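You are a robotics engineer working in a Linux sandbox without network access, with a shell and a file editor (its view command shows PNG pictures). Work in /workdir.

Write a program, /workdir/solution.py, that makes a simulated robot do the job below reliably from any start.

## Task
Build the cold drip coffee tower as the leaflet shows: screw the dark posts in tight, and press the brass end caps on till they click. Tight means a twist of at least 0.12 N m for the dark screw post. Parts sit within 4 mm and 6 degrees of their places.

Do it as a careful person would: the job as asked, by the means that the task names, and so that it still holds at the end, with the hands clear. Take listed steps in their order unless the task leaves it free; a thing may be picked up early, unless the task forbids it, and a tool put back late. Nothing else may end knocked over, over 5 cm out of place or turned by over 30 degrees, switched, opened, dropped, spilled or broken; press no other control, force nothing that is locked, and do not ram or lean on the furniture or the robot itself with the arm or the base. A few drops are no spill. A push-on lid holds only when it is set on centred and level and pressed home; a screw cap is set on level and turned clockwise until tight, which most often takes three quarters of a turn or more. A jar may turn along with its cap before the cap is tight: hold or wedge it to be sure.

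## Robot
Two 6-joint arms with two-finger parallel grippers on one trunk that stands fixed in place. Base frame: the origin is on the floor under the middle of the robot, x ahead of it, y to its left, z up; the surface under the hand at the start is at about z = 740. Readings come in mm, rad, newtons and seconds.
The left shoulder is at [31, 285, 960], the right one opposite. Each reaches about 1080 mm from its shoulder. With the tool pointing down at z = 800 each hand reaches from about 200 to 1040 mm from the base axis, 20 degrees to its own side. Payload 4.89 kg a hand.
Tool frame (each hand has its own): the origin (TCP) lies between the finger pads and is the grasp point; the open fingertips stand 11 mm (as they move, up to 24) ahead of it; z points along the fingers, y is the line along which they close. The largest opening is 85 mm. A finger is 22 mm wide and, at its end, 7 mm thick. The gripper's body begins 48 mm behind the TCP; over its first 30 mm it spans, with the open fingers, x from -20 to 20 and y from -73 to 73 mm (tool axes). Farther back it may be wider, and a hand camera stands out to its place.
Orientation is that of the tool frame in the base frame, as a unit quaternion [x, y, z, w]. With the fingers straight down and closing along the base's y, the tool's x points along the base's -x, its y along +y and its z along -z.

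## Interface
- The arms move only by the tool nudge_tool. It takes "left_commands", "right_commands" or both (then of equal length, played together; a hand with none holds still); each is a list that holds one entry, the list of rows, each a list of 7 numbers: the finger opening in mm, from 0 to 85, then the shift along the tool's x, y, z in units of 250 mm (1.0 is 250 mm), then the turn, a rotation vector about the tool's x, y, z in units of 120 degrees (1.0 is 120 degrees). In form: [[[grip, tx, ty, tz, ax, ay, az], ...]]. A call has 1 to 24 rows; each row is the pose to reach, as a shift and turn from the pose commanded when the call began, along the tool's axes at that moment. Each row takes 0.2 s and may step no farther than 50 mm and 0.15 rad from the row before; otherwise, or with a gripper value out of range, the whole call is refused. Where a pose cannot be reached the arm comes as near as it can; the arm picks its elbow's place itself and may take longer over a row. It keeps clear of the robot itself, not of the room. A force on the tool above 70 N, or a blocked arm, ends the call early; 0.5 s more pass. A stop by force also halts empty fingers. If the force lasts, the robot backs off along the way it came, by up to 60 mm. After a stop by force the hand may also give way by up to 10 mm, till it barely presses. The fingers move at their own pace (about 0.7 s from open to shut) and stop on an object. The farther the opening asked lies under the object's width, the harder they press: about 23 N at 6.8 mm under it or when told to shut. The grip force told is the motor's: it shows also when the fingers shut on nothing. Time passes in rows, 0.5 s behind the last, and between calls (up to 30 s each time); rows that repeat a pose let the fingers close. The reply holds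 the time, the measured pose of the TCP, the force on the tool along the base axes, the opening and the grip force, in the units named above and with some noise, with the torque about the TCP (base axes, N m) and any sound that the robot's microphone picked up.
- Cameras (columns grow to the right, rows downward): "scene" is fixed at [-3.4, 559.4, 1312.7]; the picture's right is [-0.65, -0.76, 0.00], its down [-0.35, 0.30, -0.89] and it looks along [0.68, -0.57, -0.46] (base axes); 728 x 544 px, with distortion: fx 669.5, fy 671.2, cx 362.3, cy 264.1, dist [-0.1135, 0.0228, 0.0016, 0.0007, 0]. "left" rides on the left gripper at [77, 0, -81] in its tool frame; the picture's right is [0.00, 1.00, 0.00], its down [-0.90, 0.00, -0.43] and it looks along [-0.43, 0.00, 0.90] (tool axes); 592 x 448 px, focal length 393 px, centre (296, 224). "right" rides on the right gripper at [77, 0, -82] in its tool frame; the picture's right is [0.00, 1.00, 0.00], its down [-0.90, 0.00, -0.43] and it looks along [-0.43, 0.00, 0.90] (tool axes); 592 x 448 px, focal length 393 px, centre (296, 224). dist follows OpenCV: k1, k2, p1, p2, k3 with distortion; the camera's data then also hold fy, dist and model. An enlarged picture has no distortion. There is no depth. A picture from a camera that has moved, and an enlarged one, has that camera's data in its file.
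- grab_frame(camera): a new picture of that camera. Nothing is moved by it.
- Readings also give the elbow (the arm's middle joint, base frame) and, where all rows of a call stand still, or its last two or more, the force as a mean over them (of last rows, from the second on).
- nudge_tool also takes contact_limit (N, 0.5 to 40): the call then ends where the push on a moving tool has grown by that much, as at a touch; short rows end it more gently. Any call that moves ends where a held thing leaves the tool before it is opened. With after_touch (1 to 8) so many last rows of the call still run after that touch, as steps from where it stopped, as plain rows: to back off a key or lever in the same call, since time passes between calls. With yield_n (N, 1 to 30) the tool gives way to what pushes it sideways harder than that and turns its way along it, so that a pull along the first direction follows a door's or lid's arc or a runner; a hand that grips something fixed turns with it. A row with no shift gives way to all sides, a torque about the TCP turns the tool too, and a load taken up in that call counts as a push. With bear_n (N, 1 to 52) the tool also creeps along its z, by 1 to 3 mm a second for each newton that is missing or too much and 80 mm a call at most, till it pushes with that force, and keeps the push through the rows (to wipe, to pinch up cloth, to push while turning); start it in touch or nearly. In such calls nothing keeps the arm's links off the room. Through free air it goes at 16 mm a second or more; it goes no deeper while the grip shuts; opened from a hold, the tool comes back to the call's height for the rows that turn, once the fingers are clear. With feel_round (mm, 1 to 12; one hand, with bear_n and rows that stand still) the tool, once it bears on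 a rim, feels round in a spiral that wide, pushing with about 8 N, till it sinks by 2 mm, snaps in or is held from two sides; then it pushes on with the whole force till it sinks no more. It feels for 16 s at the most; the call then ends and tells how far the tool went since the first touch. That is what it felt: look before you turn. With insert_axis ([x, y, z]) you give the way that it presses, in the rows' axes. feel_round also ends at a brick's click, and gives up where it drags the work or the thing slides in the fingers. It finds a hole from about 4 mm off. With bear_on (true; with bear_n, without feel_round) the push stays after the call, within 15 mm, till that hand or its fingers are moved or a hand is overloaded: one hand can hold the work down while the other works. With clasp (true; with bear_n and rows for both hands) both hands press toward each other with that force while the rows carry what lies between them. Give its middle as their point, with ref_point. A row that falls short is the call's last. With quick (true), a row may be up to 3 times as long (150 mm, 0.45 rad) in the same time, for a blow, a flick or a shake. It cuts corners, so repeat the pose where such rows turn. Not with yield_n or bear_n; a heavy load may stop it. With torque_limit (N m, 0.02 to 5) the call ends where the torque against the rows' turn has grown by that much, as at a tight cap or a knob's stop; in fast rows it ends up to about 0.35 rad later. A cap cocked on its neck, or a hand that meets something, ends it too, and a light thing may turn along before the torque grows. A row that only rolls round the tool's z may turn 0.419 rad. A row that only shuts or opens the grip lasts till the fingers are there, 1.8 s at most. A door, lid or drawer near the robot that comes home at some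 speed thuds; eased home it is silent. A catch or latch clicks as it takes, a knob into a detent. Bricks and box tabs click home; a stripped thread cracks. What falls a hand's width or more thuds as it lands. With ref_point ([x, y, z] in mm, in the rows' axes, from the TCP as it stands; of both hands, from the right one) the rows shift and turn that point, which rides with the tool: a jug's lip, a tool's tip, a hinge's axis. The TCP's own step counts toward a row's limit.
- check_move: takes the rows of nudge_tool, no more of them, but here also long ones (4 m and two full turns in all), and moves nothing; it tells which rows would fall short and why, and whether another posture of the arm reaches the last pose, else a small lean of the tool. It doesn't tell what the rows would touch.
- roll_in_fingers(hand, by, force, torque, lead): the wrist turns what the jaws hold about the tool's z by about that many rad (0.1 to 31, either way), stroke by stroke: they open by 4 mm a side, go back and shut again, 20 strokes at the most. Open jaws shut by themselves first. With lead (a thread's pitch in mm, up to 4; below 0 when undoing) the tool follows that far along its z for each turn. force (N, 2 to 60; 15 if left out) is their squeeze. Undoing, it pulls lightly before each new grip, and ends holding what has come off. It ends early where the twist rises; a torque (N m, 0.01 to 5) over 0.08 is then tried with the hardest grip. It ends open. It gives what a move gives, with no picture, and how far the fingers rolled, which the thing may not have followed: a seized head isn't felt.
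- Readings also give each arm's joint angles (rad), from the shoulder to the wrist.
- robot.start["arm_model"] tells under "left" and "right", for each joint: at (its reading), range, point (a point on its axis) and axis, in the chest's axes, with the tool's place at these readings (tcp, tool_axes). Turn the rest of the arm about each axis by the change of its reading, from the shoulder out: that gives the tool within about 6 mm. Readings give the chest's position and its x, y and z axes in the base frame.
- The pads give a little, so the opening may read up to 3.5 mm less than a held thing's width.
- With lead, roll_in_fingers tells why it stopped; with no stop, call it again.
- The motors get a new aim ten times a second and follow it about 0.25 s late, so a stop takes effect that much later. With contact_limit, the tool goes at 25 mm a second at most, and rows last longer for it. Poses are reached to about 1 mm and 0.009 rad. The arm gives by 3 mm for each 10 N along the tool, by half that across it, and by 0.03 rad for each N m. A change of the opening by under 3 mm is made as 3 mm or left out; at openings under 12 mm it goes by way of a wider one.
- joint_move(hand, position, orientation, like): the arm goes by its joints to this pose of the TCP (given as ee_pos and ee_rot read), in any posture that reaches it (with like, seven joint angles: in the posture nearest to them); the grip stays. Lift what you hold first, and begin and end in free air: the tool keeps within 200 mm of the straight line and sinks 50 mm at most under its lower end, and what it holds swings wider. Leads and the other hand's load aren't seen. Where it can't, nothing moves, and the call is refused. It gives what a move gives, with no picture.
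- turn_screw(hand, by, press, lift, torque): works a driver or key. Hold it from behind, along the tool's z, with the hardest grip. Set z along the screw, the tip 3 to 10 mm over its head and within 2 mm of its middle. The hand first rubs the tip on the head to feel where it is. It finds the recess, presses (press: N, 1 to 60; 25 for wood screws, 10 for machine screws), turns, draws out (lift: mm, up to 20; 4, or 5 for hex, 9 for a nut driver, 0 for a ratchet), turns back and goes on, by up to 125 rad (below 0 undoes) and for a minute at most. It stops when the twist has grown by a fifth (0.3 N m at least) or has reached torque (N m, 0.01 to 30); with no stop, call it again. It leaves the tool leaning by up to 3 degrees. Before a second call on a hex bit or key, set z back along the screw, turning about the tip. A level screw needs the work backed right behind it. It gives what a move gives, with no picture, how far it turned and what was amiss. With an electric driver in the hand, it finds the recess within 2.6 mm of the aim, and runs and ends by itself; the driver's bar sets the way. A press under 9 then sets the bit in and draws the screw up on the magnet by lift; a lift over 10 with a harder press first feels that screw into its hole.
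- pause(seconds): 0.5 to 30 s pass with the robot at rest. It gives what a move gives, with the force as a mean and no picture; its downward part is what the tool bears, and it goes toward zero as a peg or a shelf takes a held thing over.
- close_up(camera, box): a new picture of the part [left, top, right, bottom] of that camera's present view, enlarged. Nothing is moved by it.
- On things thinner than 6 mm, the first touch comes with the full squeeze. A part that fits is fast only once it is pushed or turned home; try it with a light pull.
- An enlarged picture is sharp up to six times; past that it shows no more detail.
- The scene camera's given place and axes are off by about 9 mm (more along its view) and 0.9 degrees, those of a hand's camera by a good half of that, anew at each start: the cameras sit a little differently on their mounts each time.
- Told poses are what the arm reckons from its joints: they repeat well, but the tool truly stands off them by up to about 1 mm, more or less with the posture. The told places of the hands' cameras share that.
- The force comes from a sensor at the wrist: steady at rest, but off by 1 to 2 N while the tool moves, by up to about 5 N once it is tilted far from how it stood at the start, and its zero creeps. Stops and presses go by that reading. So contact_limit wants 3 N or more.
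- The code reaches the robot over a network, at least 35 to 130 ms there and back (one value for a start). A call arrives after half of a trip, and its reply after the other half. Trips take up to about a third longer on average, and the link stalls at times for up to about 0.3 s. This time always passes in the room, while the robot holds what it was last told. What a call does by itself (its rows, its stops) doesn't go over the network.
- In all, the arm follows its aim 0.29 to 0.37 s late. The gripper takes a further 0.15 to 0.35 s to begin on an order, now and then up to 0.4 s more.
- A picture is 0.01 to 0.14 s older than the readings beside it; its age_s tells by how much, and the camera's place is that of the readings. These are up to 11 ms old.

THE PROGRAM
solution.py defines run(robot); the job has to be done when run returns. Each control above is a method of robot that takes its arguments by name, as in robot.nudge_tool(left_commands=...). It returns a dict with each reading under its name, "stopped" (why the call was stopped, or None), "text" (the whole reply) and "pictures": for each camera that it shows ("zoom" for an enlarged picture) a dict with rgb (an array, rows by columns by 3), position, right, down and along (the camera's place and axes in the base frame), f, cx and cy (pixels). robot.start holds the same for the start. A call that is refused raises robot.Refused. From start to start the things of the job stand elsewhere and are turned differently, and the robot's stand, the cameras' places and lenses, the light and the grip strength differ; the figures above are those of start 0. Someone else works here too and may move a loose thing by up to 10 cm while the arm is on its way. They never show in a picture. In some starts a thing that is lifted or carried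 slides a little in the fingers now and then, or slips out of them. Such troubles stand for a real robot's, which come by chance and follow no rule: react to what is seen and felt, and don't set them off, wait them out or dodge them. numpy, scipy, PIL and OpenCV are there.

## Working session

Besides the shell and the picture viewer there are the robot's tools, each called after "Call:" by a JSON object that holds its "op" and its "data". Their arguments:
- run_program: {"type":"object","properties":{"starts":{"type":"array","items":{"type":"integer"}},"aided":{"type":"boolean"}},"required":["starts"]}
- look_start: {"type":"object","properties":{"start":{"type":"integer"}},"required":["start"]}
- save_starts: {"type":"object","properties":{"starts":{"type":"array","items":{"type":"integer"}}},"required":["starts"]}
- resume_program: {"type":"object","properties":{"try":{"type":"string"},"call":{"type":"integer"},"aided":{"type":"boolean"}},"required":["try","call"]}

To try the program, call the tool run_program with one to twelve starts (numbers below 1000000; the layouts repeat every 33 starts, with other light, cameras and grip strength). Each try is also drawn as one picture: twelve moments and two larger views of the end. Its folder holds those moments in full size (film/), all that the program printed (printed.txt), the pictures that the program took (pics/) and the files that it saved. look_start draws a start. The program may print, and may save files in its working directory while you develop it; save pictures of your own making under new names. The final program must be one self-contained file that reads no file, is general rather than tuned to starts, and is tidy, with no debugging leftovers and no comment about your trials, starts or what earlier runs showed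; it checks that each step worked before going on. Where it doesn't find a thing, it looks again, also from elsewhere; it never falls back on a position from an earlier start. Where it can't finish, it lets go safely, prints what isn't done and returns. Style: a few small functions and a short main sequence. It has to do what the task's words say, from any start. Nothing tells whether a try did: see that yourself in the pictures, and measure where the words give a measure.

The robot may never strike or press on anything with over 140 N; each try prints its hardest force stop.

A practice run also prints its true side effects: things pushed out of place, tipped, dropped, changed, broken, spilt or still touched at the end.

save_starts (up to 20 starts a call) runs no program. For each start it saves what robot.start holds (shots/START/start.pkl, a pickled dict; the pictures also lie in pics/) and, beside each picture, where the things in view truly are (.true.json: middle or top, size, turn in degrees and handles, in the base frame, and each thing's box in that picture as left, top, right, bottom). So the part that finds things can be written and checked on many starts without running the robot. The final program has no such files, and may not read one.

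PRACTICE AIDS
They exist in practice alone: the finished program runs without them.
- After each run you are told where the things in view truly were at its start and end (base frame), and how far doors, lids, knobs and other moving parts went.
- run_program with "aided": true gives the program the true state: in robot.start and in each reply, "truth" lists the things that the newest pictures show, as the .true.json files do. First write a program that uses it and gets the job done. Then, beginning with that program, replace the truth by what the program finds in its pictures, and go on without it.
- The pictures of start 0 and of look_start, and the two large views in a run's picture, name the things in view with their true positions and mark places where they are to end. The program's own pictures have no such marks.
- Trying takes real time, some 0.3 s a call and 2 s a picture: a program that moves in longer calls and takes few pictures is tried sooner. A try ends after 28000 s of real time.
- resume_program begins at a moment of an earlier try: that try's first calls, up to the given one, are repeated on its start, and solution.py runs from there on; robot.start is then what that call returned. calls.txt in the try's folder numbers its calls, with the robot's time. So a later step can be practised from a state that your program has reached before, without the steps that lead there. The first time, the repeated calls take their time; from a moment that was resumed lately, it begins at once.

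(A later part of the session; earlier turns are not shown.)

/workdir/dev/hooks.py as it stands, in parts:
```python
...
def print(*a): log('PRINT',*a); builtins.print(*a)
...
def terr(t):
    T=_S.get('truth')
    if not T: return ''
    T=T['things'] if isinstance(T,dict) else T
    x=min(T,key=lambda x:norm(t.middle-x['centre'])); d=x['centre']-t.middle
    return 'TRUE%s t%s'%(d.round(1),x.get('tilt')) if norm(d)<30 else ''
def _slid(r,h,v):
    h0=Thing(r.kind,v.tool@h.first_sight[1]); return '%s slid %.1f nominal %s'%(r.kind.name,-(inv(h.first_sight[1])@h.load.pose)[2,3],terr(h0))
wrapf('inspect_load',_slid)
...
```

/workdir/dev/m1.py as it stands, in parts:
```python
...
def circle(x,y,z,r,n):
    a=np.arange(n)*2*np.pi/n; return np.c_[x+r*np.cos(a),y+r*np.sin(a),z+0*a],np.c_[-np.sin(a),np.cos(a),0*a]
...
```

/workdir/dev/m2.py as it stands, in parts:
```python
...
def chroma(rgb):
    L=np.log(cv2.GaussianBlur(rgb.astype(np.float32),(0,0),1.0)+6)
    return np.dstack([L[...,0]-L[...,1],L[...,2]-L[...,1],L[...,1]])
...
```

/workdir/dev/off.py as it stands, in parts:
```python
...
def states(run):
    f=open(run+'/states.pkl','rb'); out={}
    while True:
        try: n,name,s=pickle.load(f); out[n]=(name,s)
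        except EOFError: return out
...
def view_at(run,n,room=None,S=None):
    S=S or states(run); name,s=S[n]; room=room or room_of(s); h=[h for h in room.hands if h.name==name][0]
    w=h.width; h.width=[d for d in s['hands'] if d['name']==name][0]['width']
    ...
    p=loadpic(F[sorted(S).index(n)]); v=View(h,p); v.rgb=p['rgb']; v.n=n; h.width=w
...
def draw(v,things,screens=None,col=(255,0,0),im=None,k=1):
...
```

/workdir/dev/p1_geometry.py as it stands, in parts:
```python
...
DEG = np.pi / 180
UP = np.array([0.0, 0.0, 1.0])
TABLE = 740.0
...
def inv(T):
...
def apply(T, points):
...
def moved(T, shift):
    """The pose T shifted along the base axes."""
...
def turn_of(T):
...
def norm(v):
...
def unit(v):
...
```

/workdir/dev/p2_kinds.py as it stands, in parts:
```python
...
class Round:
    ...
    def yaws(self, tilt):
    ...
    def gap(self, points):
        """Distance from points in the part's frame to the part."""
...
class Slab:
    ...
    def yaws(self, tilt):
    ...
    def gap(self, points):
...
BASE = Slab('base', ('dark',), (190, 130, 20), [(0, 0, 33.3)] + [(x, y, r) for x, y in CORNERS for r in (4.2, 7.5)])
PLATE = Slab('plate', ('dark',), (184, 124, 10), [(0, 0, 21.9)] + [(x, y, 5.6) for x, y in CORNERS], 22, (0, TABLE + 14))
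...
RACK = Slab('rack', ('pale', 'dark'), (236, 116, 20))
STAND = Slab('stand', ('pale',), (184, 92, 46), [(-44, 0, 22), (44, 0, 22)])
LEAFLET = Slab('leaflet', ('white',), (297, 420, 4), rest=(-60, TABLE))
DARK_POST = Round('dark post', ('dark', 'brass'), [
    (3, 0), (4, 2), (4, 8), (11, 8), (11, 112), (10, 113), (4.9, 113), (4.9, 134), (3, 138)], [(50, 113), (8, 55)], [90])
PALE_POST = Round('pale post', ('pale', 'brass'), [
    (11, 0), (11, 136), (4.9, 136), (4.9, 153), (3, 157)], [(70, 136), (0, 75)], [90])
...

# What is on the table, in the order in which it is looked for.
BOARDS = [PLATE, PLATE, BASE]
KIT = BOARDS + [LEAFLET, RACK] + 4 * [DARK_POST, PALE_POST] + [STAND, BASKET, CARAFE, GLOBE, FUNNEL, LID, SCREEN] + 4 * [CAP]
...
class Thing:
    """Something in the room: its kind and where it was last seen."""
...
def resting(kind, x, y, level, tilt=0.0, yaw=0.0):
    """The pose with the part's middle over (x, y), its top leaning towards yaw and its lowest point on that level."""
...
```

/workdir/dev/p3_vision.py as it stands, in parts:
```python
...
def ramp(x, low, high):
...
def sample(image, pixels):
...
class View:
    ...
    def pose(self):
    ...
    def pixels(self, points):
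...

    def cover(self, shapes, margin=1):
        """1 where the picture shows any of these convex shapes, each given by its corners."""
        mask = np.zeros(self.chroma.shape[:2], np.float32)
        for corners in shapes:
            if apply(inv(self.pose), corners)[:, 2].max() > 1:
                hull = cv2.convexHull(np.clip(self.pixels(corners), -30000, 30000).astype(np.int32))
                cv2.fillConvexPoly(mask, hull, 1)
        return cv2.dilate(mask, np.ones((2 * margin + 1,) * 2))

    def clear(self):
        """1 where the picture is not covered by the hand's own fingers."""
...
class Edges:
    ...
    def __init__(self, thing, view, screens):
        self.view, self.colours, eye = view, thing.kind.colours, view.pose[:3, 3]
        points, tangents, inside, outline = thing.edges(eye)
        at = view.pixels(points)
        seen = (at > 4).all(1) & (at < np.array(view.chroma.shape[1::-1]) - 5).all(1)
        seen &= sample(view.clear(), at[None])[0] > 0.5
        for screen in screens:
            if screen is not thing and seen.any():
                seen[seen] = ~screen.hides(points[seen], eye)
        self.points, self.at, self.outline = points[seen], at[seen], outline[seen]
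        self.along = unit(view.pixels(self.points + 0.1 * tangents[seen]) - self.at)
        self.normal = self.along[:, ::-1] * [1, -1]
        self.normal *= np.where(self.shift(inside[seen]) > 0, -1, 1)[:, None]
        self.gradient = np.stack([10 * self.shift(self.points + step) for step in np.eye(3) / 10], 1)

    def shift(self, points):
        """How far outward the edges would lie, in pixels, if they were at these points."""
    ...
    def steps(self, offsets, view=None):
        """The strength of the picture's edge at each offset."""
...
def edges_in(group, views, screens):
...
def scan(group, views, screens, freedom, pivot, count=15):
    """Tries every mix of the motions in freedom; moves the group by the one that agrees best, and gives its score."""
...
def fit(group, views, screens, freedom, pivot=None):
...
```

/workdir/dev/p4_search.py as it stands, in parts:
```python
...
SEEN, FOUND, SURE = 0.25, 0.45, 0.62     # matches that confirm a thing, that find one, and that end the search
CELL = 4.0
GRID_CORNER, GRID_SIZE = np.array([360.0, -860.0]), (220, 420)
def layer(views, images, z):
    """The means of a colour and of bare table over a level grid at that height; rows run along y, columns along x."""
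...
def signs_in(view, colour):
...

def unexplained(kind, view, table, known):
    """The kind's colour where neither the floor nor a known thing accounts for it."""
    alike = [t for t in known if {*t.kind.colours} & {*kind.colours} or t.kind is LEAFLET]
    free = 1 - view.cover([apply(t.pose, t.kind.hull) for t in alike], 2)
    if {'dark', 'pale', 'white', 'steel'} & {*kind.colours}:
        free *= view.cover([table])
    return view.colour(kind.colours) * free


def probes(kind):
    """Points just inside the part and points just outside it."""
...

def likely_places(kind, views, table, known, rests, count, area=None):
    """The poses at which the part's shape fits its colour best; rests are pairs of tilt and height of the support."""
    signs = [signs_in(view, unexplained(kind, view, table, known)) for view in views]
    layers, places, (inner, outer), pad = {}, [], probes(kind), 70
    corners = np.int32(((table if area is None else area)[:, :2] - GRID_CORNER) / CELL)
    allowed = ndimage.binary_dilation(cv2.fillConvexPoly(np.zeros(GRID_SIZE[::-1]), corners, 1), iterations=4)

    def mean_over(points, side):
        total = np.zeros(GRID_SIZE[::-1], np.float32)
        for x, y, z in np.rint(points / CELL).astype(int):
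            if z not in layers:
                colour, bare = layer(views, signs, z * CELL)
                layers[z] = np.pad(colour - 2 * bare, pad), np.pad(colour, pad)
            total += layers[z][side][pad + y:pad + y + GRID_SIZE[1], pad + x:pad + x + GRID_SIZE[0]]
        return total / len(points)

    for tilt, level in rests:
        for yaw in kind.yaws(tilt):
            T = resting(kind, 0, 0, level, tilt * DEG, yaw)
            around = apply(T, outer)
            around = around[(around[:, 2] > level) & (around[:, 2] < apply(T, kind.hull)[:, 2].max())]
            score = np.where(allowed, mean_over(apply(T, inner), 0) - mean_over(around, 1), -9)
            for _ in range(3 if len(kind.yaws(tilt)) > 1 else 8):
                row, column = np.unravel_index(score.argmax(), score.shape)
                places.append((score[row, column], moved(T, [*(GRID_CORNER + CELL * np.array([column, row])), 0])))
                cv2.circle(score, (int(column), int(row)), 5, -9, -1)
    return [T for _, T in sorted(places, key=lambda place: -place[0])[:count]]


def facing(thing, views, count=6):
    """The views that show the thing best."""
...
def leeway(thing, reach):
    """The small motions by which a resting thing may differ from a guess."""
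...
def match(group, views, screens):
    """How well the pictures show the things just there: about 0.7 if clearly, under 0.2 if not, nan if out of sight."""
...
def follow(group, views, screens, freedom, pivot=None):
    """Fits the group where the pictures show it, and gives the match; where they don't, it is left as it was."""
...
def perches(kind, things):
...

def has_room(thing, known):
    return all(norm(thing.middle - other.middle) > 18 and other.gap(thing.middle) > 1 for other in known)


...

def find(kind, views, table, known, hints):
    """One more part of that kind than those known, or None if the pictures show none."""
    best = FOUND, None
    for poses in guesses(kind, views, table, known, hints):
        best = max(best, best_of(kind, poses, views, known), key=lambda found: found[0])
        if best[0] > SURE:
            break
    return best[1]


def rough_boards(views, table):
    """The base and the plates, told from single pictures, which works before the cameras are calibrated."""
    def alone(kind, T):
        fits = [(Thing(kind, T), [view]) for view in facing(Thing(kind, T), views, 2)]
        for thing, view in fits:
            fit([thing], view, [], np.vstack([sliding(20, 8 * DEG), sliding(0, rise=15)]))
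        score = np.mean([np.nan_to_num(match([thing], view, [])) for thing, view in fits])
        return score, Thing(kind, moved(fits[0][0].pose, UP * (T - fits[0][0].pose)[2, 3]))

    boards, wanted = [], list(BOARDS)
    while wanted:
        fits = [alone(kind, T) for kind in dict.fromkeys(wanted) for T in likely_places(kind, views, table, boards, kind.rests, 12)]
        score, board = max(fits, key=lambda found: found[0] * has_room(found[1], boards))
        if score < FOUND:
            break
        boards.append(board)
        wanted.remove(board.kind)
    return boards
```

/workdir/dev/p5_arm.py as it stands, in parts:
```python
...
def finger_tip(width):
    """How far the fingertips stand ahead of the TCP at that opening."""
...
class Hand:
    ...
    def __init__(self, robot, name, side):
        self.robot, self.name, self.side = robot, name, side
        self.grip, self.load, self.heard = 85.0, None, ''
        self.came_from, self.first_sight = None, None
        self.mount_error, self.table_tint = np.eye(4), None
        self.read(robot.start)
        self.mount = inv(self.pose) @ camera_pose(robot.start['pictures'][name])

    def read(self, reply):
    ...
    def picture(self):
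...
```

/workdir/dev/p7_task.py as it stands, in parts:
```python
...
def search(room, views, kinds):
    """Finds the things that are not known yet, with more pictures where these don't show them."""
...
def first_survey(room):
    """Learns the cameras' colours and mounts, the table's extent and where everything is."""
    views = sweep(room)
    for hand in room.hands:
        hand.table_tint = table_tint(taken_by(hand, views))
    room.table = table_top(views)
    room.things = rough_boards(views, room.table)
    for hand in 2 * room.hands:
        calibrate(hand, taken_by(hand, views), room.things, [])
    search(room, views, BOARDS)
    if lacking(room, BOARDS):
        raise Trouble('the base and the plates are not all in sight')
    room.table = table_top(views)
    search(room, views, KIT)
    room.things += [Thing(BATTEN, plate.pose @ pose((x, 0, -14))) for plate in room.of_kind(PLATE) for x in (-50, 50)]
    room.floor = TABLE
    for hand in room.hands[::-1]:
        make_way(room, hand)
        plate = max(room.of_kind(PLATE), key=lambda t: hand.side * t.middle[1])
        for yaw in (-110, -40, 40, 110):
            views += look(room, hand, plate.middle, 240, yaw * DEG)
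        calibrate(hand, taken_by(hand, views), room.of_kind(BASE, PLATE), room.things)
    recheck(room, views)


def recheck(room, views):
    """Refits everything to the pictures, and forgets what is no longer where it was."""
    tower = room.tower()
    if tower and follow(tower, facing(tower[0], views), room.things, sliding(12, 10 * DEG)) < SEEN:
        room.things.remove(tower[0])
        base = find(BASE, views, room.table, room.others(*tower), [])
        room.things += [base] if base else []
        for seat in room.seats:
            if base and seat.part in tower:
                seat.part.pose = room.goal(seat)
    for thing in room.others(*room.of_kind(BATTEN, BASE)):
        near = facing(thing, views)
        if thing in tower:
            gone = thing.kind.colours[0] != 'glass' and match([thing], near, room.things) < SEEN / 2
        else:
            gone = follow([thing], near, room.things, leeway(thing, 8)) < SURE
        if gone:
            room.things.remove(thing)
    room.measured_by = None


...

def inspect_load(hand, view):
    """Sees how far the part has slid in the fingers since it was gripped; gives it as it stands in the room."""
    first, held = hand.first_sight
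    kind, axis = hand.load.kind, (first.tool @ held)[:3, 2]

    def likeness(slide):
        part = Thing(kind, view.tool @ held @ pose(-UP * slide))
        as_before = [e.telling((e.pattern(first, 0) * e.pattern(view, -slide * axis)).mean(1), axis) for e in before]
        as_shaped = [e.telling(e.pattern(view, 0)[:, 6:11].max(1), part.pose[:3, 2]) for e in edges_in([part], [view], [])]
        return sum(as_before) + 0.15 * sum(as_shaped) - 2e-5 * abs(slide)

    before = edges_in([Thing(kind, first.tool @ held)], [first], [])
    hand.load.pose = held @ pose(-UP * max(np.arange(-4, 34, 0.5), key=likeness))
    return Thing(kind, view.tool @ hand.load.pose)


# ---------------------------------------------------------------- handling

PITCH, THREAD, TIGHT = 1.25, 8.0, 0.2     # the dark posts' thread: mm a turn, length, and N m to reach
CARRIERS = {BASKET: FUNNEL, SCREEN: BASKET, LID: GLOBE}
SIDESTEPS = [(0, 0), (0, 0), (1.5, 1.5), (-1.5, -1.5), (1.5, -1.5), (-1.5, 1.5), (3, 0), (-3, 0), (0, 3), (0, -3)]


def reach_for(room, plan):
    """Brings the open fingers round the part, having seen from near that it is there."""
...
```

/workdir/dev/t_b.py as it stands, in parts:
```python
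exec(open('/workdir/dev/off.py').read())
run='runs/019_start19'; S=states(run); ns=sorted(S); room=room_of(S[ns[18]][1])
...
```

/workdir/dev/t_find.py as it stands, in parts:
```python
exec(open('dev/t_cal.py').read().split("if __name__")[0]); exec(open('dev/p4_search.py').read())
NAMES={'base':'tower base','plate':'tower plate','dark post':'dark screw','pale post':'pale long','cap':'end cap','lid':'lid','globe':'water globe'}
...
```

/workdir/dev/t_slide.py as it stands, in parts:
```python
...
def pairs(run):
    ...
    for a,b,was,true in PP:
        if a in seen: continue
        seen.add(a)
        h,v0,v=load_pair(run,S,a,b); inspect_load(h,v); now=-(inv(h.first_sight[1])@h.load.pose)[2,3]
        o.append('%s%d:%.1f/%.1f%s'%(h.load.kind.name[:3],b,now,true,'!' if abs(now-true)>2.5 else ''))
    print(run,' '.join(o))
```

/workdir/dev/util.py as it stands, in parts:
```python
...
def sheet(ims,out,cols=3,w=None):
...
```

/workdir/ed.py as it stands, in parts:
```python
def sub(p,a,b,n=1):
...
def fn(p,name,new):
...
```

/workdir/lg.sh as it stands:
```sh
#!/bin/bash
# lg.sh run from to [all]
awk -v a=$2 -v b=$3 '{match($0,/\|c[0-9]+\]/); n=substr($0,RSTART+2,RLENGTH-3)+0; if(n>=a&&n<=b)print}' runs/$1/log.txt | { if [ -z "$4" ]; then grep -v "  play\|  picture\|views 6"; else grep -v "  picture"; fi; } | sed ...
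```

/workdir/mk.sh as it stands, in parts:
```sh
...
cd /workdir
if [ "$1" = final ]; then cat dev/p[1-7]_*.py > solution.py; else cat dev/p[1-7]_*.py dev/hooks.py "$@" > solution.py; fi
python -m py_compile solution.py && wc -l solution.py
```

View /workdir/pics/v.png

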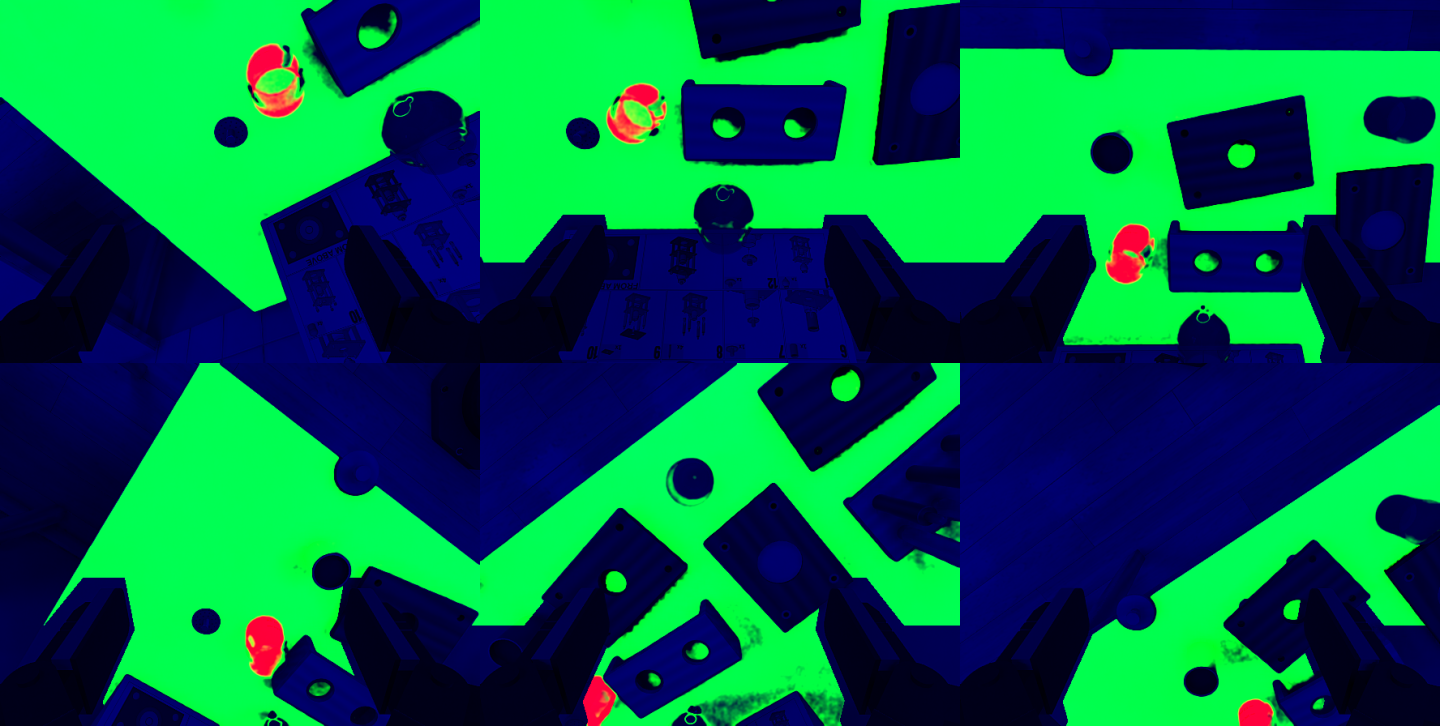

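```bash
cd /workdir; W=200 ./lg.sh 019_start2 486 524 all | cut -c1-150 | grep -v "play.*err.*g18.*\] tw.*NOPE" | grep "inspect\|lower\|follow\|best\|contact\|PRINT" ; cat > dev/sp.py <<'E'
# sp.py run n... : held part pictures, model as stored at the next picture
exec(open('/workdir/dev/off.py').read())
run='runs/'+sys.argv[1]; S=states(run); ns=sorted(S); ims=[]
for a in sys.argv[2:]:
    n=int(a); room,v=view_at(run,n,None,S); h=v.hand; nxt=[d for d in S[ns[min(ns.index(n)+1,len(ns)-1)]][1]['hands'] if d['name']==h.name][0]['load']
    L=[Thing(h.load.kind,v.tool@(nxt[1] if nxt else h.load.pose))] if h.load else room.things
    ims.append(draw(v,L)[:,100:492])
sheet(ims,'pics/v.png',5,350)
E
python dev/sp.py 019_start2 490 496 503 517 523; grep "picture" runs/019_start2/log.txt | awk '$NF>484 && $NF<526{printf "%s ",$NF}'
```

```text
c487] follow pale post 1 0.74 moved [0.5 0.3 0. ] (807.8 226.1 760.0 y90.6 t0.0) TRUE[-0.8 0.9 -0.5] t0
c489] play l 14 {'contact_limit': 8} (806.7 226.1 877.7 y0 t14) err [-0. 0. 0.1] g35 w34.7 sq0 [-1.0, 0.4, -0.3] tw 0.03 
c496] inspect_load pale post slid 9.5 nominal 
c496] follow base 9 0.67 moved [-0.6 0.5 0. ] [ 0. 0. -0.1] (765.9 -49.5 740.0 y69.3 t0.0) TRUE[0.1 0.5 0. ] t0
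c500] play l 16 {'contact_limit': 6} (697.4 -100.2 1026.1 y-21 t15) err [ 0. 0.5 19. ] g18 w21.7 sq18 [-0.1, 0.8, 1.0] tw 0.01 ose now lies on the row
c501] play l 9 {'contact_limit': 6} (697.3 -100.2 1026.1 y-20 t15) err [-0.1 0.5 19. ] g18 w21.7 sq18 [-0.1, 0.7, 0.8] tw 0.01 ose now lies on the row
c501] lower high 24.0 
c503] inspect_load pale post slid 4.5 nominal 
c503] follow base 9 0.67 moved [-0.1 -0. 0. ] (765.8 -49.5 740.0 y69.4 t0.0) TRUE[0.2 0.5 0. ] t0
c507] play l 16 {'contact_limit': 6} (697.4 -100.8 1026.1 y-21 t15) err [ 0.1 -0.1 24. ] g18 w21.7 sq18 [0.8, 1.2, 0.4] tw -0.02 ose now lies on the r
c508] play l 11 {'contact_limit': 6} (697.4 -100.3 1026.1 y-20 t15) err [ 0.1 0.4 24. ] g18 w21.7 sq17 [-0.3, 1.2, 1.1] tw -0.01 ose now lies on the r
c508] lower high 29.0 
c510] inspect_load pale post slid 23.5 nominal 
c510] follow base 9 0.69 moved [0.1 0. 0. ] (765.8 -49.5 740.0 y69.4 t0.0) TRUE[0.2 0.5 0. ] t0
c514] play l 16 {'contact_limit': 6} (698.6 -99.3 1025.9 y-20 t15) err [-0.2 -0.2 4.8] g18 w21.7 sq18 [0.1, 0.6, 0.9] tw 0.0 ose now lies on the row's
c515] play l 4 {'contact_limit': 6} (698.5 -99.3 1025.9 y-20 t15) err [-0.3 -0.2 4.8] g18 w21.1 sq17 [0.2, 0.4, 1.5] tw 0.01 ose now lies on the row's
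c515] lower high 9.8 
c517] inspect_load pale post slid 33.5 nominal 
c517] follow base 9 0.73 moved [-0.1 -0.2 0. ] [ 0. 0. -0.1] (765.8 -49.7 740.0 y69.3 t0.0) TRUE[0.2 0.7 0. ] t0
c519] play l 16 {'contact_limit': 6} (696.0 -102.2 1030.6 y-20 t15) err [ 0.3 0. -0.5] g18 w21.1 sq18 [-0.6, 0.3, -0.4] tw 0.03 
c520] play l 15 {'contact_limit': 5} (696.2 -102.2 1026.0 y-20 t15) err [0.5 0. 9.9] g18 w21.1 sq17 [0.0, 1.1, 1.5] tw -0.01 ose now lies on the row's
c520] lower high -0.1 
c522] play l 11 {'contact_limit': 15} (679.0 -96.3 1093.4 y-20 t15) err [-0.3 -0.4 -0.2] g34 w34.4 sq0 [-0.1, 0.6, -0.5] tw 0.0 
c523] follow base 9 0.79 moved [-0.2 0.2 0. ] (765.6 -49.6 740.0 y69.3 t0.0) TRUE[0.4 0.6 0. ] t0
c523] follow pale post 1 0.21 moved [0. 0. 0.] (698.2 -101.1 875.0 y69.3 t0.0) 
c523] PRINT Trouble: the pale post is not seen in its place.
487 491 496 503 510 517 523 Traceback (most recent call last):
  File "/workdir/dev/sp.py", line 5, in <module>
    n=int(a); room,v=view_at(run,n,None,S); h=v.hand; nxt=[d for d in S[ns[min(ns.index(n)+1,len(ns)-1)]][1]['hands'] if d['name']==h.name][0]['load']
                     ~~~~~~~^^^^^^^^^^^^^^
  File "<string>", line 23, in view_at
KeyError: 490
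```

```bash
cd /workdir; python dev/sp.py 019_start2 491 496 510 517 523
```

```text
(no output)
```

View /workdir/pics/v.png

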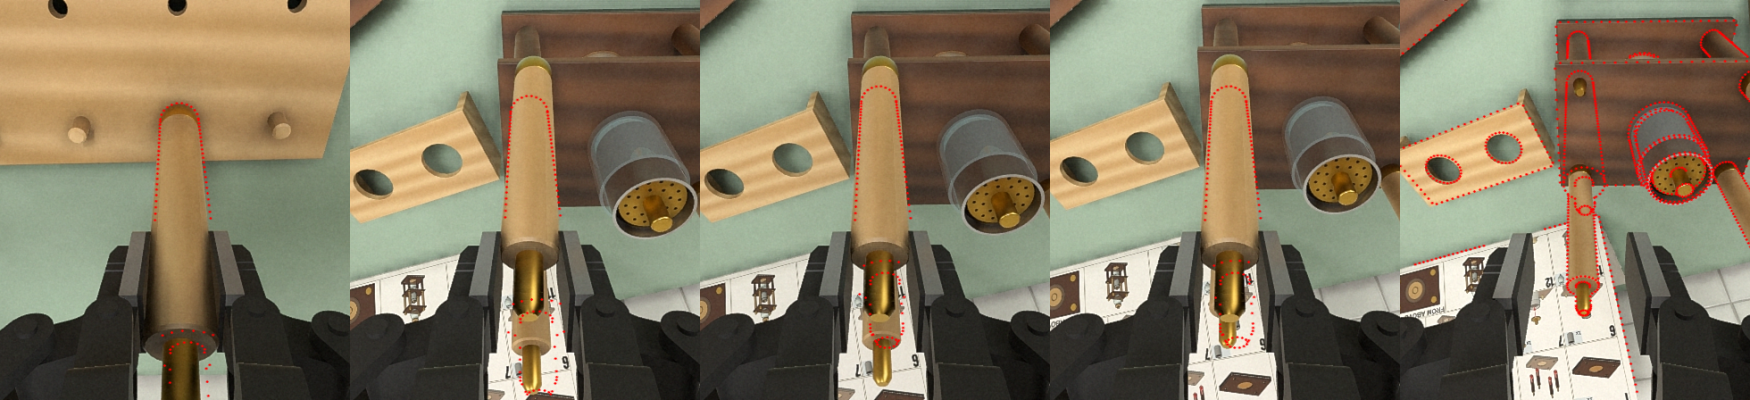

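```bash
cd /workdir; python - <<'E'
from ed import *
fn('p4_search.py','unexplained','''
def unexplained(kind, view, table, known):
    """The kind's colours where neither the floor nor a known thing accounts for them."""
    def free(name):
        alike = view.cover([apply(t.pose, t.kind.hull) for t in known if name in t.kind.colours or t.kind is LEAFLET], 2)
        return (1 - alike) * (view.cover([table]) if name in ('dark', 'pale', 'white', 'steel') else 1)
    return np.max([view.colour((name,)) * free(name) for name in kind.colours], 0)
''')
fn('p4_search.py','likely_places','''
def likely_places(kind, views, table, known, rests, count, area=None):
    """The poses at which the part's shape fits its colour best; rests are pairs of tilt and height of the support."""
    signs = [signs_in(view, unexplained(kind, view, table, known)) for view in views]
    layers, places, (inner, outer), pad = {}, [], probes(kind), 70
    corners = np.int32(((table if area is None else area)[:, :2] - GRID_CORNER) / CELL)
    allowed = ndimage.binary_dilation(cv2.fillConvexPoly(np.zeros(GRID_SIZE[::-1]), corners, 1), iterations=4)

    def mean_over(points, sign):
        total = np.zeros(GRID_SIZE[::-1], np.float32)
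        for x, y, z in np.rint(points / CELL).astype(int):
            if z not in layers:
                layers[z] = [np.pad(image, pad) for image in layer(views, signs, z * CELL)]
            total += layers[z][sign][pad + y:pad + y + GRID_SIZE[1], pad + x:pad + x + GRID_SIZE[0]]
        return total / len(points)

    for tilt, level in rests:
        for yaw in kind.yaws(tilt):
            T = resting(kind, 0, 0, level, tilt * DEG, yaw)
            around = apply(T, outer)
            around = around[(around[:, 2] > level) & (around[:, 2] < apply(T, kind.hull)[:, 2].max())]
            colour, bare = (mean_over(apply(T, inner), sign) for sign in (0, 1))
            score = np.where(allowed & (colour > 0.06), colour - 1.5 * bare - mean_over(around, 0), -9)
            for _ in range(3 if len(kind.yaws(tilt)) > 1 else 12):
                row, column = np.unravel_index(score.argmax(), score.shape)
                places.append((score[row, column], moved(T, [*(GRID_CORNER + CELL * np.array([column, row])), 0])))
                cv2.circle(score, (int(column), int(row)), 5, -9, -1)
    return [T for score, T in sorted(places, key=lambda place: -place[0])[:count] if score > -9]
''')
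fn('p4_search.py','guesses','''
def guesses(kind, views, table, known):
    """Lists of poses at which one more part of that kind may lie loose, each with a bonus; the likeliest list first."""
    yield 0.05, likely_places(kind, views, table, known, kind.rests, 20)
    yield 0, likely_places(kind, views, table, known, [(tilt, TABLE) for tilt in kind.tilts], 90)
    for support in (t for t in known if t.kind in (BASE, PLATE, RACK, STAND) and isinstance(kind, Round)):
        top = apply(support.pose, support.kind.corners(support.kind.height))
        yield 0, likely_places(kind, views, table, known, [(tilt, top[0, 2]) for tilt in kind.tilts], 25, top)
''')
fn('p4_search.py','has_room','''
def has_room(thing, known, depth=np.inf):
    """Whether the thing stands apart from those known, and cuts into none of them by more than depth."""
    balls, solid = thing.balls(), isinstance(thing.kind, Round) and depth < np.inf
    return all(norm(thing.middle - other.middle) > 18 and other.gap(thing.middle) > 1
               and not (solid and (balls[:, 3] - other.gap(balls[:, :3])).max() > depth)
               for other in known if norm(thing.middle - other.middle) < thing.kind.size + other.kind.size)
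''')
fn('p4_search.py','best_of','''
def best_of(kind, poses, views, known, depth):
    """The match of the best of these guesses once it is fitted, and that thing."""
    things = [t for t in (Thing(kind, T) for T in poses) if has_room(t, known, depth + 6)]
    things.sort(key=lambda t: -scan([t], facing(t, views, 4), known, leeway(t, 8)[:3], t.middle, 11))
    best = 0.0, None
    for thing in things[:5]:
        near = facing(thing, views)
        fit([thing], near, known, leeway(thing, 5))
        score = match([thing], near, known)
        best = (score, thing) if score > best[0] and has_room(thing, known, depth) else best
    return best
''')
fn('p4_search.py','find','''
def find(kind, views, table, known, hints):
    """One more part of that kind than those known, or None if the pictures show none; hints are places made for it."""
    score, best = best_of(kind, hints + perches(kind, known), views, known, np.inf)
    best_score, best = (score + 0.12, best) if score > FOUND else (FOUND, None)
    for bonus, poses in guesses(kind, views, table, known) if best_score < SURE else ():
        score, thing = best_of(kind, poses, views, known, 4)
        best_score, best = (score + bonus, thing) if score + bonus > best_score else (best_score, best)
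        if best_score > SURE:
            break
    return best
''')
sub('p4_search.py',"score, board = max(fits, key=lambda found: found[0] * has_room(found[1], boards))","score, board = max((found for found in fits if has_room(found[1], boards)), key=lambda found: found[0], default=(0, None))")
sub('p7_task.py',"gone = follow([thing], near, room.things, leeway(thing, 8)) < SURE","gone = not follow([thing], near, room.things, leeway(thing, 8)) > SURE")
sub('p7_task.py',"""    recheck(room, views)


def recheck""","""    recheck(room, views)
    search(room, views, KIT)


def recheck""")
E
(python dev/t_survey.py runs/019_start19 runs/018_start10 runs/017_start0 > /tmp/a.txt & python dev/t_survey.py runs/019_start31 runs/016_start20 runs/018_start15 > /tmp/b.txt; wait); cat /tmp/a.txt /tmp/b.txt | cut -c1-250
```

```text
19 48s [] pla95 pla92 bas90 lea80 rac92 dar78 pal76 dar76 pal74 dar72 pal69 dar69 pal68 sta76 bas72 car81 glo72 fun77 lid86 scr92 cap94 cap92 cap91 cap89
10 79s [] pla91 pla89 bas85 lea87 rac79 dar78 pal76 dar71 pal77 dar73 pal77 dar68 pal71 sta70 bas70 car88 glo63 fun73 lid83 scr92 cap91 cap90 cap88 cap91
0 48s [] pla93 pla82 bas91 lea85 rac87 dar75 pal76 dar75 pal74 dar67 pal77 dar66 pal73 sta67 bas75 car88 glo63 fun74 lid82 scr93 cap89 cap90 cap91 cap85
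31 42s [] pla96 pla87 bas85 lea86 rac88 dar71 pal75 dar71 pal77 dar69 pal77 dar64 pal72 sta74 bas69 car85 glo63 lid86 scr88 cap93 cap89 cap87 cap86 fun59
20 41s [] pla96 pla93 bas91 lea79 rac86 dar78 pal76 dar79 pal75 dar77 pal79 dar75 pal79 sta65 bas68 car87 glo72 fun65 lid86 scr94 cap94 cap94 cap92 cap88
15 58s [] pla91 pla92 bas87 lea82 rac90 dar73 pal76 dar70 pal76 dar71 pal76 dar68 pal68 sta66 bas68 car88 glo72 fun72 lid83 scr94 cap91 cap88 cap88 cap88
```

```bash
cd /workdir; python - <<'E'
from ed import *
fn('p7_task.py','inspect_load','''
def inspect_load(hand, view):
    """Sees how the part has slid and swung in the fingers since it was gripped; gives it as it stands in the room."""
    first, held = hand.first_sight
    gripped = Thing(hand.load.kind, first.tool @ held)
    before, pinch = edges_in([gripped], [first], []), UP * apply(inv(held), UP * finger_tip(hand.width))[2]

    def slipped(slide, swing):
        return held @ pose(pinch, (0, swing, 0)) @ pose(-pinch - UP * slide)

    def likeness(slip):
        part, motion = Thing(gripped.kind, view.tool @ slipped(*slip)), first.tool @ slipped(*slip) @ inv(gripped.pose)
        as_before = [e.telling((e.pattern(first, e.points) * e.pattern(view, apply(motion, e.points))).mean(1), gripped)
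                     for e in before]
        as_shaped = [e.telling(e.pattern(view, e.points)[:, 6:11].max(1), part) for e in edges_in([part], [view], [])]
        return sum(as_before) + 0.15 * sum(as_shaped) - 2e-5 * abs(slip[0]) - 0.015 * abs(slip[1])

    slips = list(product(np.arange(-4, 36, 0.5), [0]))
    if gripped.kind in (DARK_POST, PALE_POST):
        slips += product(np.arange(14, 36), np.arange(-14, 15) * DEG)
    slip = max(slips, key=likeness)
    hand.load.pose, hand.slide = slipped(*slip), slip[0]
    return Thing(gripped.kind, view.tool @ hand.load.pose)
''')
fn('p3_vision.py','pattern','''
    def pattern(self, view, points):
        """What that picture shows across the edges, were they at these points."""
        g = self.steps(self.shift(points)[:, None] + np.arange(-8.0, 9), view)
        g = g / (g + 12)
        return g - g.mean(1, keepdims=True)
''')
fn('p3_vision.py','telling','''
    def telling(self, values, thing):
        """The mean of a value over those edges that show a move along the thing's axis."""
        weights = ramp(abs(self.gradient @ thing.pose[:3, 2]), 0.3, 1.2)
        return values @ weights / (weights.sum() + 5)
''')
sub('p5_arm.py',"self.came_from, self.first_sight = None, None","self.came_from, self.first_sight, self.slide = None, None, 0.0")
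sub('hooks.py',"return '%s slid %.1f nominal %s'%(r.kind.name,-(inv(h.first_sight[1])@h.load.pose)[2,3],terr(h0))","sw=turn_of(inv(h.first_sight[1])@h.load.pose)[1]/DEG; return '%s slid %.1f nominal %s'%(r.kind.name,h.slide,terr(h0))+(' swing %.0f'%sw if abs(sw)>.1 else '')")
s=open('dev/t_slide.py').read()
s=s.replace("now=-(inv(h.first_sight[1])@h.load.pose)[2,3]","now=h.slide; sw=turn_of(inv(h.first_sight[1])@h.load.pose)[1]/DEG")
s=s.replace("if a in seen: continue","if a in seen and abs(was)<4: continue")
s=s.replace("        o.append('%s%d:%.1f/%.1f%s'%(h.load.kind.name[:3],b,now,true,","        if abs(now)>2 or abs(true)>2: o.append('%s%d:%.1f,%.0f/%.1f%s'%(h.load.kind.name[:3],b,now,sw,true,")
open('dev/t_slide.py','w').write(s)
E
time (python dev/t_slide.py runs/019_start{2,4} > /tmp/a.txt & python dev/t_slide.py runs/018_start{10,15,2} > /tmp/b.txt; wait); cat /tmp/a.txt /tmp/b.txt
```

```text
runs/019_start2 pla298:4.0,0/5.1 scr413:3.5,0/4.0 pal496:27.0,9/nan pal503:23.0,-8/nan pal510:14.0,13/nan pal517:35.0,10/nan
runs/019_start4 dar125:13.5,0/nan pal387:24.5,0/26.2 pal393:24.5,0/25.8 pal398:24.5,0/25.9 pal405:24.5,0/25.9
runs/018_start10 pla345:3.0,0/2.5 pal426:15.0,-3/14.5 pal434:14.0,-4/13.8 pal442:14.0,-4/13.7 pal507:28.0,0/27.7 pal512:29.0,4/27.2 pal519:29.0,4/27.9 pal524:27.5,0/27.0 pal531:31.0,-1/26.8! pal538:19.5,0/27.2! pal543:19.5,0/27.0! pal550:27.0,0/26.6 pal557:28.0,3/27.0 pal564:27.0,1/26.3 cap742:6.0,0/nan
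runs/018_start15 pal601:3.0,0/4.0 pla624:5.5,0/6.4
runs/018_start2 
real	1m19.859s
user	2m9.540s
sys	0m0.511s
```

```bash
cd /workdir; cat > dev/t_b.py <<'E'
exec(open('/workdir/dev/off.py').read())
ims=[]
for run,ns in (('019_start2',(491,503)),('019_start4',(387,125)),('018_start10',(426,538))):
    for n in ns:
        room,v=view_at('runs/'+run,n); u,w,l=cv2.split(v.chroma-v.hand.table_tint)
        c=np.dstack([v.colour(('dark',)),v.colour(('brass',)),v.colour(('pale',))])
        ims+=[v.rgb[:,216:376],(255*c).astype(np.uint8)[:,216:376]]
sheet(ims,'pics/v.png',12,150)
E
python dev/t_b.py
```

```text
(no output)
```

View /workdir/pics/v.png

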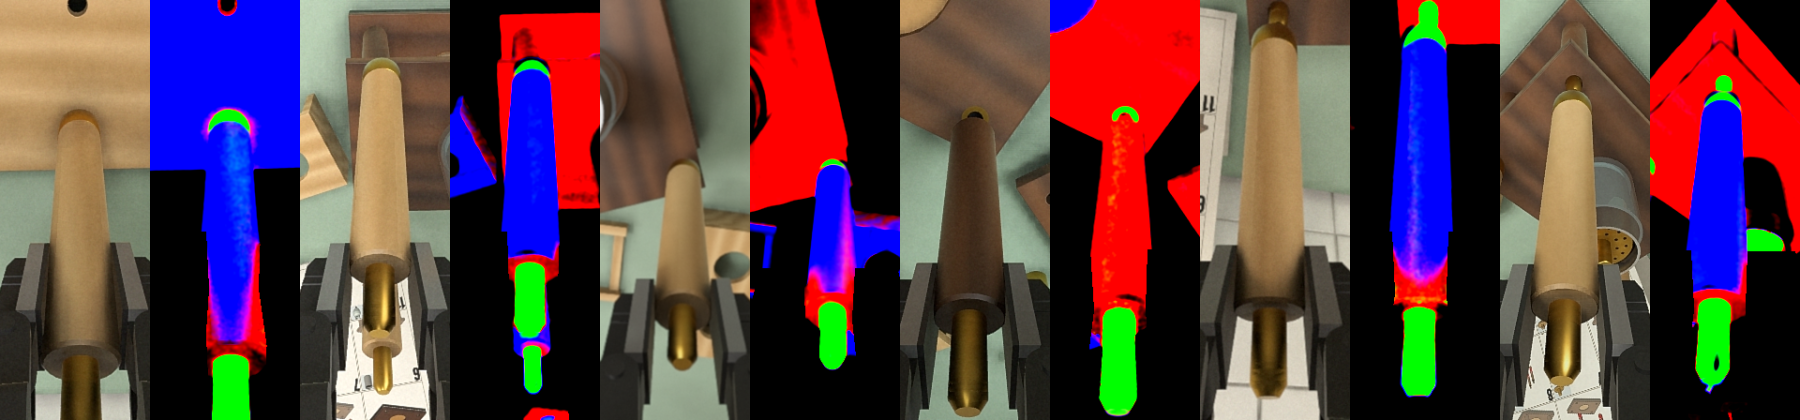

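```bash
cd /workdir; python - <<'E'
from ed import *
sub('p2_kinds.py',"# What is on the table,","""# Where brass begins (1) or ends (-1) along a post: the height, and the radii of the edges that may bound it in a picture.
SEAMS = {
    DARK_POST: [(1, 113, (4.9, 10.5)), (-1, 138, (3, -3))],
    PALE_POST: [(-1, 6, (11,)), (1, 136, (4.9, 10.5)), (-1, 157, (3, -3))],
}

# What is on the table,""")
sub('p7_task.py',"def inspect_load(hand, view):",'''def seams_shown(post, view):
    """How sharply brass begins and ends in the picture just where it does on the post."""
    near, total = unit(apply(inv(post.pose), view.pose[:3, 3]) * [1, 1, 0]), 0.0
    for sign, z, radii in SEAMS.get(post.kind, ()):
        below, above, *bounds = view.pixels(apply(post.pose, UP * z + [-UP, UP, *np.outer(radii, near)]))
        way = unit(above - below)
        at = max(bounds, key=lambda pixel: pixel @ way)
        patch = np.arange(1, 11)[:, None, None] * way + np.outer([-3, 0, 3], way[::-1] * [1, -1])
        brass = [sample(view.colour(('brass',)), at + side * patch).mean() for side in (1, -1)]
        total += sign * (brass[0] - brass[1]) if view.shows(at, 10) else 0.4
    return total


def inspect_load(hand, view):''')
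fn('p7_task.py','inspect_load','''
def inspect_load(hand, view):
    """Sees how the part has slid and swung in the fingers since it was gripped; gives it as it stands in the room."""
    first, held = hand.first_sight
    gripped = Thing(hand.load.kind, first.tool @ held)
    before, pinch = edges_in([gripped], [first], []), UP * apply(inv(held), UP * finger_tip(hand.width))[2]

    def slipped(slide, swing, tool=view.tool):
        return Thing(gripped.kind, tool @ held @ pose(pinch, (0, swing, 0)) @ pose(-pinch - UP * slide))

    def likeness(slip):
        part, motion = slipped(*slip), slipped(*slip, first.tool).pose @ inv(gripped.pose)
        as_before = [e.telling((e.pattern(first, e.points) * e.pattern(view, apply(motion, e.points))).mean(1), gripped)
                     for e in before]
        as_shaped = [e.telling(e.pattern(view, e.points)[:, 6:11].max(1), part) for e in edges_in([part], [view], [])]
        return sum(as_before) + 0.15 * sum(as_shaped) + 0.02 * seams_shown(part, view) - 2e-5 * abs(slip[0]) - 0.02 * abs(slip[1])

    swung = product(np.arange(12, 36, 0.5), np.arange(-16, 17) * DEG) if gripped.kind in SEAMS else ()
    swung = sorted(swung, key=lambda slip: -seams_shown(slipped(*slip), view))[:80]
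    slip = max([*product(np.arange(-4, 36, 0.5), [0]), *swung], key=likeness)
    hand.load, hand.slide = slipped(*slip, np.eye(4)), slip[0]
    return slipped(*slip)
''')
sub('p3_vision.py',"    def cover(self, shapes","""    def shows(self, pixels, margin):
        return ((pixels > margin) & (pixels < np.array(self.chroma.shape[1::-1]) - 1 - margin)).all(-1)

    def cover(self, shapes""")
sub('p3_vision.py',"""        seen = (at > 4).all(1) & (at < np.array(view.chroma.shape[1::-1]) - 5).all(1)
        seen &= sample(view.clear(), at[None])[0] > 0.5
""","""        seen = view.shows(at, 4) & (sample(view.clear(), at[None])[0] > 0.5)
""")
E
cat > dev/t_b.py <<'E'
__name__='x'
exec(open('/workdir/dev/t_slide.py').read())
R={}
for run in ['runs/018_start10','runs/018_start15','runs/019_start2','runs/019_start4']:
  S,PP=pairs(run)
  for a in sorted({p[0] for p in PP}):
    room,v=view_at(run,a,None,S); h=v.hand; k=h.load.kind
    if k not in SEAMS: continue
    p=Thing(k,v.tool@h.load.pose); full=SEAMS[k]; o=[]
    for s,z,r in full:
        Z=np.arange(-5,5.1,.25); sc=[]
        for d in Z: SEAMS[k]=[(s,z+d,r)]; sc.append(seams_shown(p,v))
        o.append('%.1f(%.1f)'%(Z[np.argmax(sc)],max(sc)) if max(sc)>.45 else '-')
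    SEAMS[k]=full; R.setdefault(k.name,[]).append(' '.join(o))
for k in R: print(k,' | '.join(R[k]))
E
python dev/t_b.py
```

```text
dark post 0.5(1.0) - | -0.5(1.0) - | 0.0(0.6) - | 0.5(1.0) - | 0.5(0.9) - | -1.5(0.8) - | 0.8(1.0) - | 0.0(1.0) - | 0.8(0.7) - | -0.8(1.0) - | 1.2(0.9) - | 1.0(1.0) -0.5(0.7) | 0.2(0.8) - | -0.5(1.0) - | 0.2(1.0) - | -1.5(1.0) -
pale post 5.0(0.9) -2.0(0.7) - | 5.0(0.5) - - | 5.0(0.7) - - | 5.0(0.8) -1.0(1.0) - | - -1.0(1.0) 0.2(0.9) | 5.0(0.7) -1.2(1.0) - | 5.0(0.5) 0.2(1.0) - | - -1.0(1.0) - | - -1.2(1.0) - | 3.5(1.0) -2.5(1.0) - | 5.0(0.6) -1.2(1.0) - | 4.8(0.8) -2.8(1.0) - | - -1.2(1.0) - | - -0.2(1.0) - | - 0.0(1.0) - | - -0.2(1.0) - | 5.0(0.8) -1.2(1.0) -
```

```bash
cd /workdir; sed -i 's/PALE_POST: \[(-1, 6, (11,)), (1, 136, (4.9, 10.5))/PALE_POST: [(-1, 13, (11,)), (1, 135, (4.9, 10.5))/' dev/p2_kinds.py; sed -i 's/np.arange(-5,5.1,.25)/np.arange(-7,7.1,.25)/' dev/t_b.py; python dev/t_b.py | tail -1;  time (python dev/t_slide.py runs/019_start{2,4} > /tmp/a.txt & python dev/t_slide.py runs/018_start{10,15,2} > /tmp/b.txt; wait); cat /tmp/a.txt /tmp/b.txt
```

```text
pale post -1.8(1.0) -1.0(0.7) - | 1.2(1.0) - - | -0.5(0.8) - - | 1.0(1.0) 0.0(1.0) - | - 0.0(1.0) 0.2(0.9) | 0.8(0.8) -0.2(1.0) - | 2.2(0.9) 1.2(1.0) - | 4.5(0.7) 0.0(1.0) - | 3.5(0.7) -0.2(1.0) - | -3.5(1.0) -1.5(1.0) - | 1.2(0.9) -0.2(1.0) - | -2.2(0.8) -1.8(1.0) - | 2.0(0.8) -0.2(1.0) - | 4.2(0.9) 0.8(1.0) - | 7.0(0.7) 1.0(1.0) - | 2.8(0.8) 0.8(1.0) - | 0.5(0.9) -0.2(1.0) -
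runs/019_start2 pla298:4.0,0/5.1 scr413:3.5,0/4.0 pal496:34.5,6/nan pal503:34.0,7/nan pal510:33.5,7/nan pal517:34.0,7/nan
runs/019_start4 dar125:13.5,0/nan pal387:25.5,1/26.2 pal393:26.0,2/25.8 pal398:26.0,2/25.9 pal405:26.0,2/25.9
runs/018_start10 pla345:3.0,0/2.5 pal426:15.0,0/14.5 pal434:15.0,0/13.8 pal442:15.0,-1/13.7 pal507:28.0,0/27.7 pal512:28.0,0/27.2 pal519:28.0,0/27.9 pal524:28.0,0/27.0 pal531:28.0,0/26.8 pal538:28.0,1/27.2 pal543:27.5,1/27.0 pal550:27.5,1/26.6 pal557:27.5,1/27.0 pal564:27.0,1/26.3 cap742:6.0,0/nan
runs/018_start15 pal601:3.0,0/4.0 pla624:5.5,0/6.4
runs/018_start2 
real	0m40.974s
user	1m5.493s
sys	0m0.551s
```

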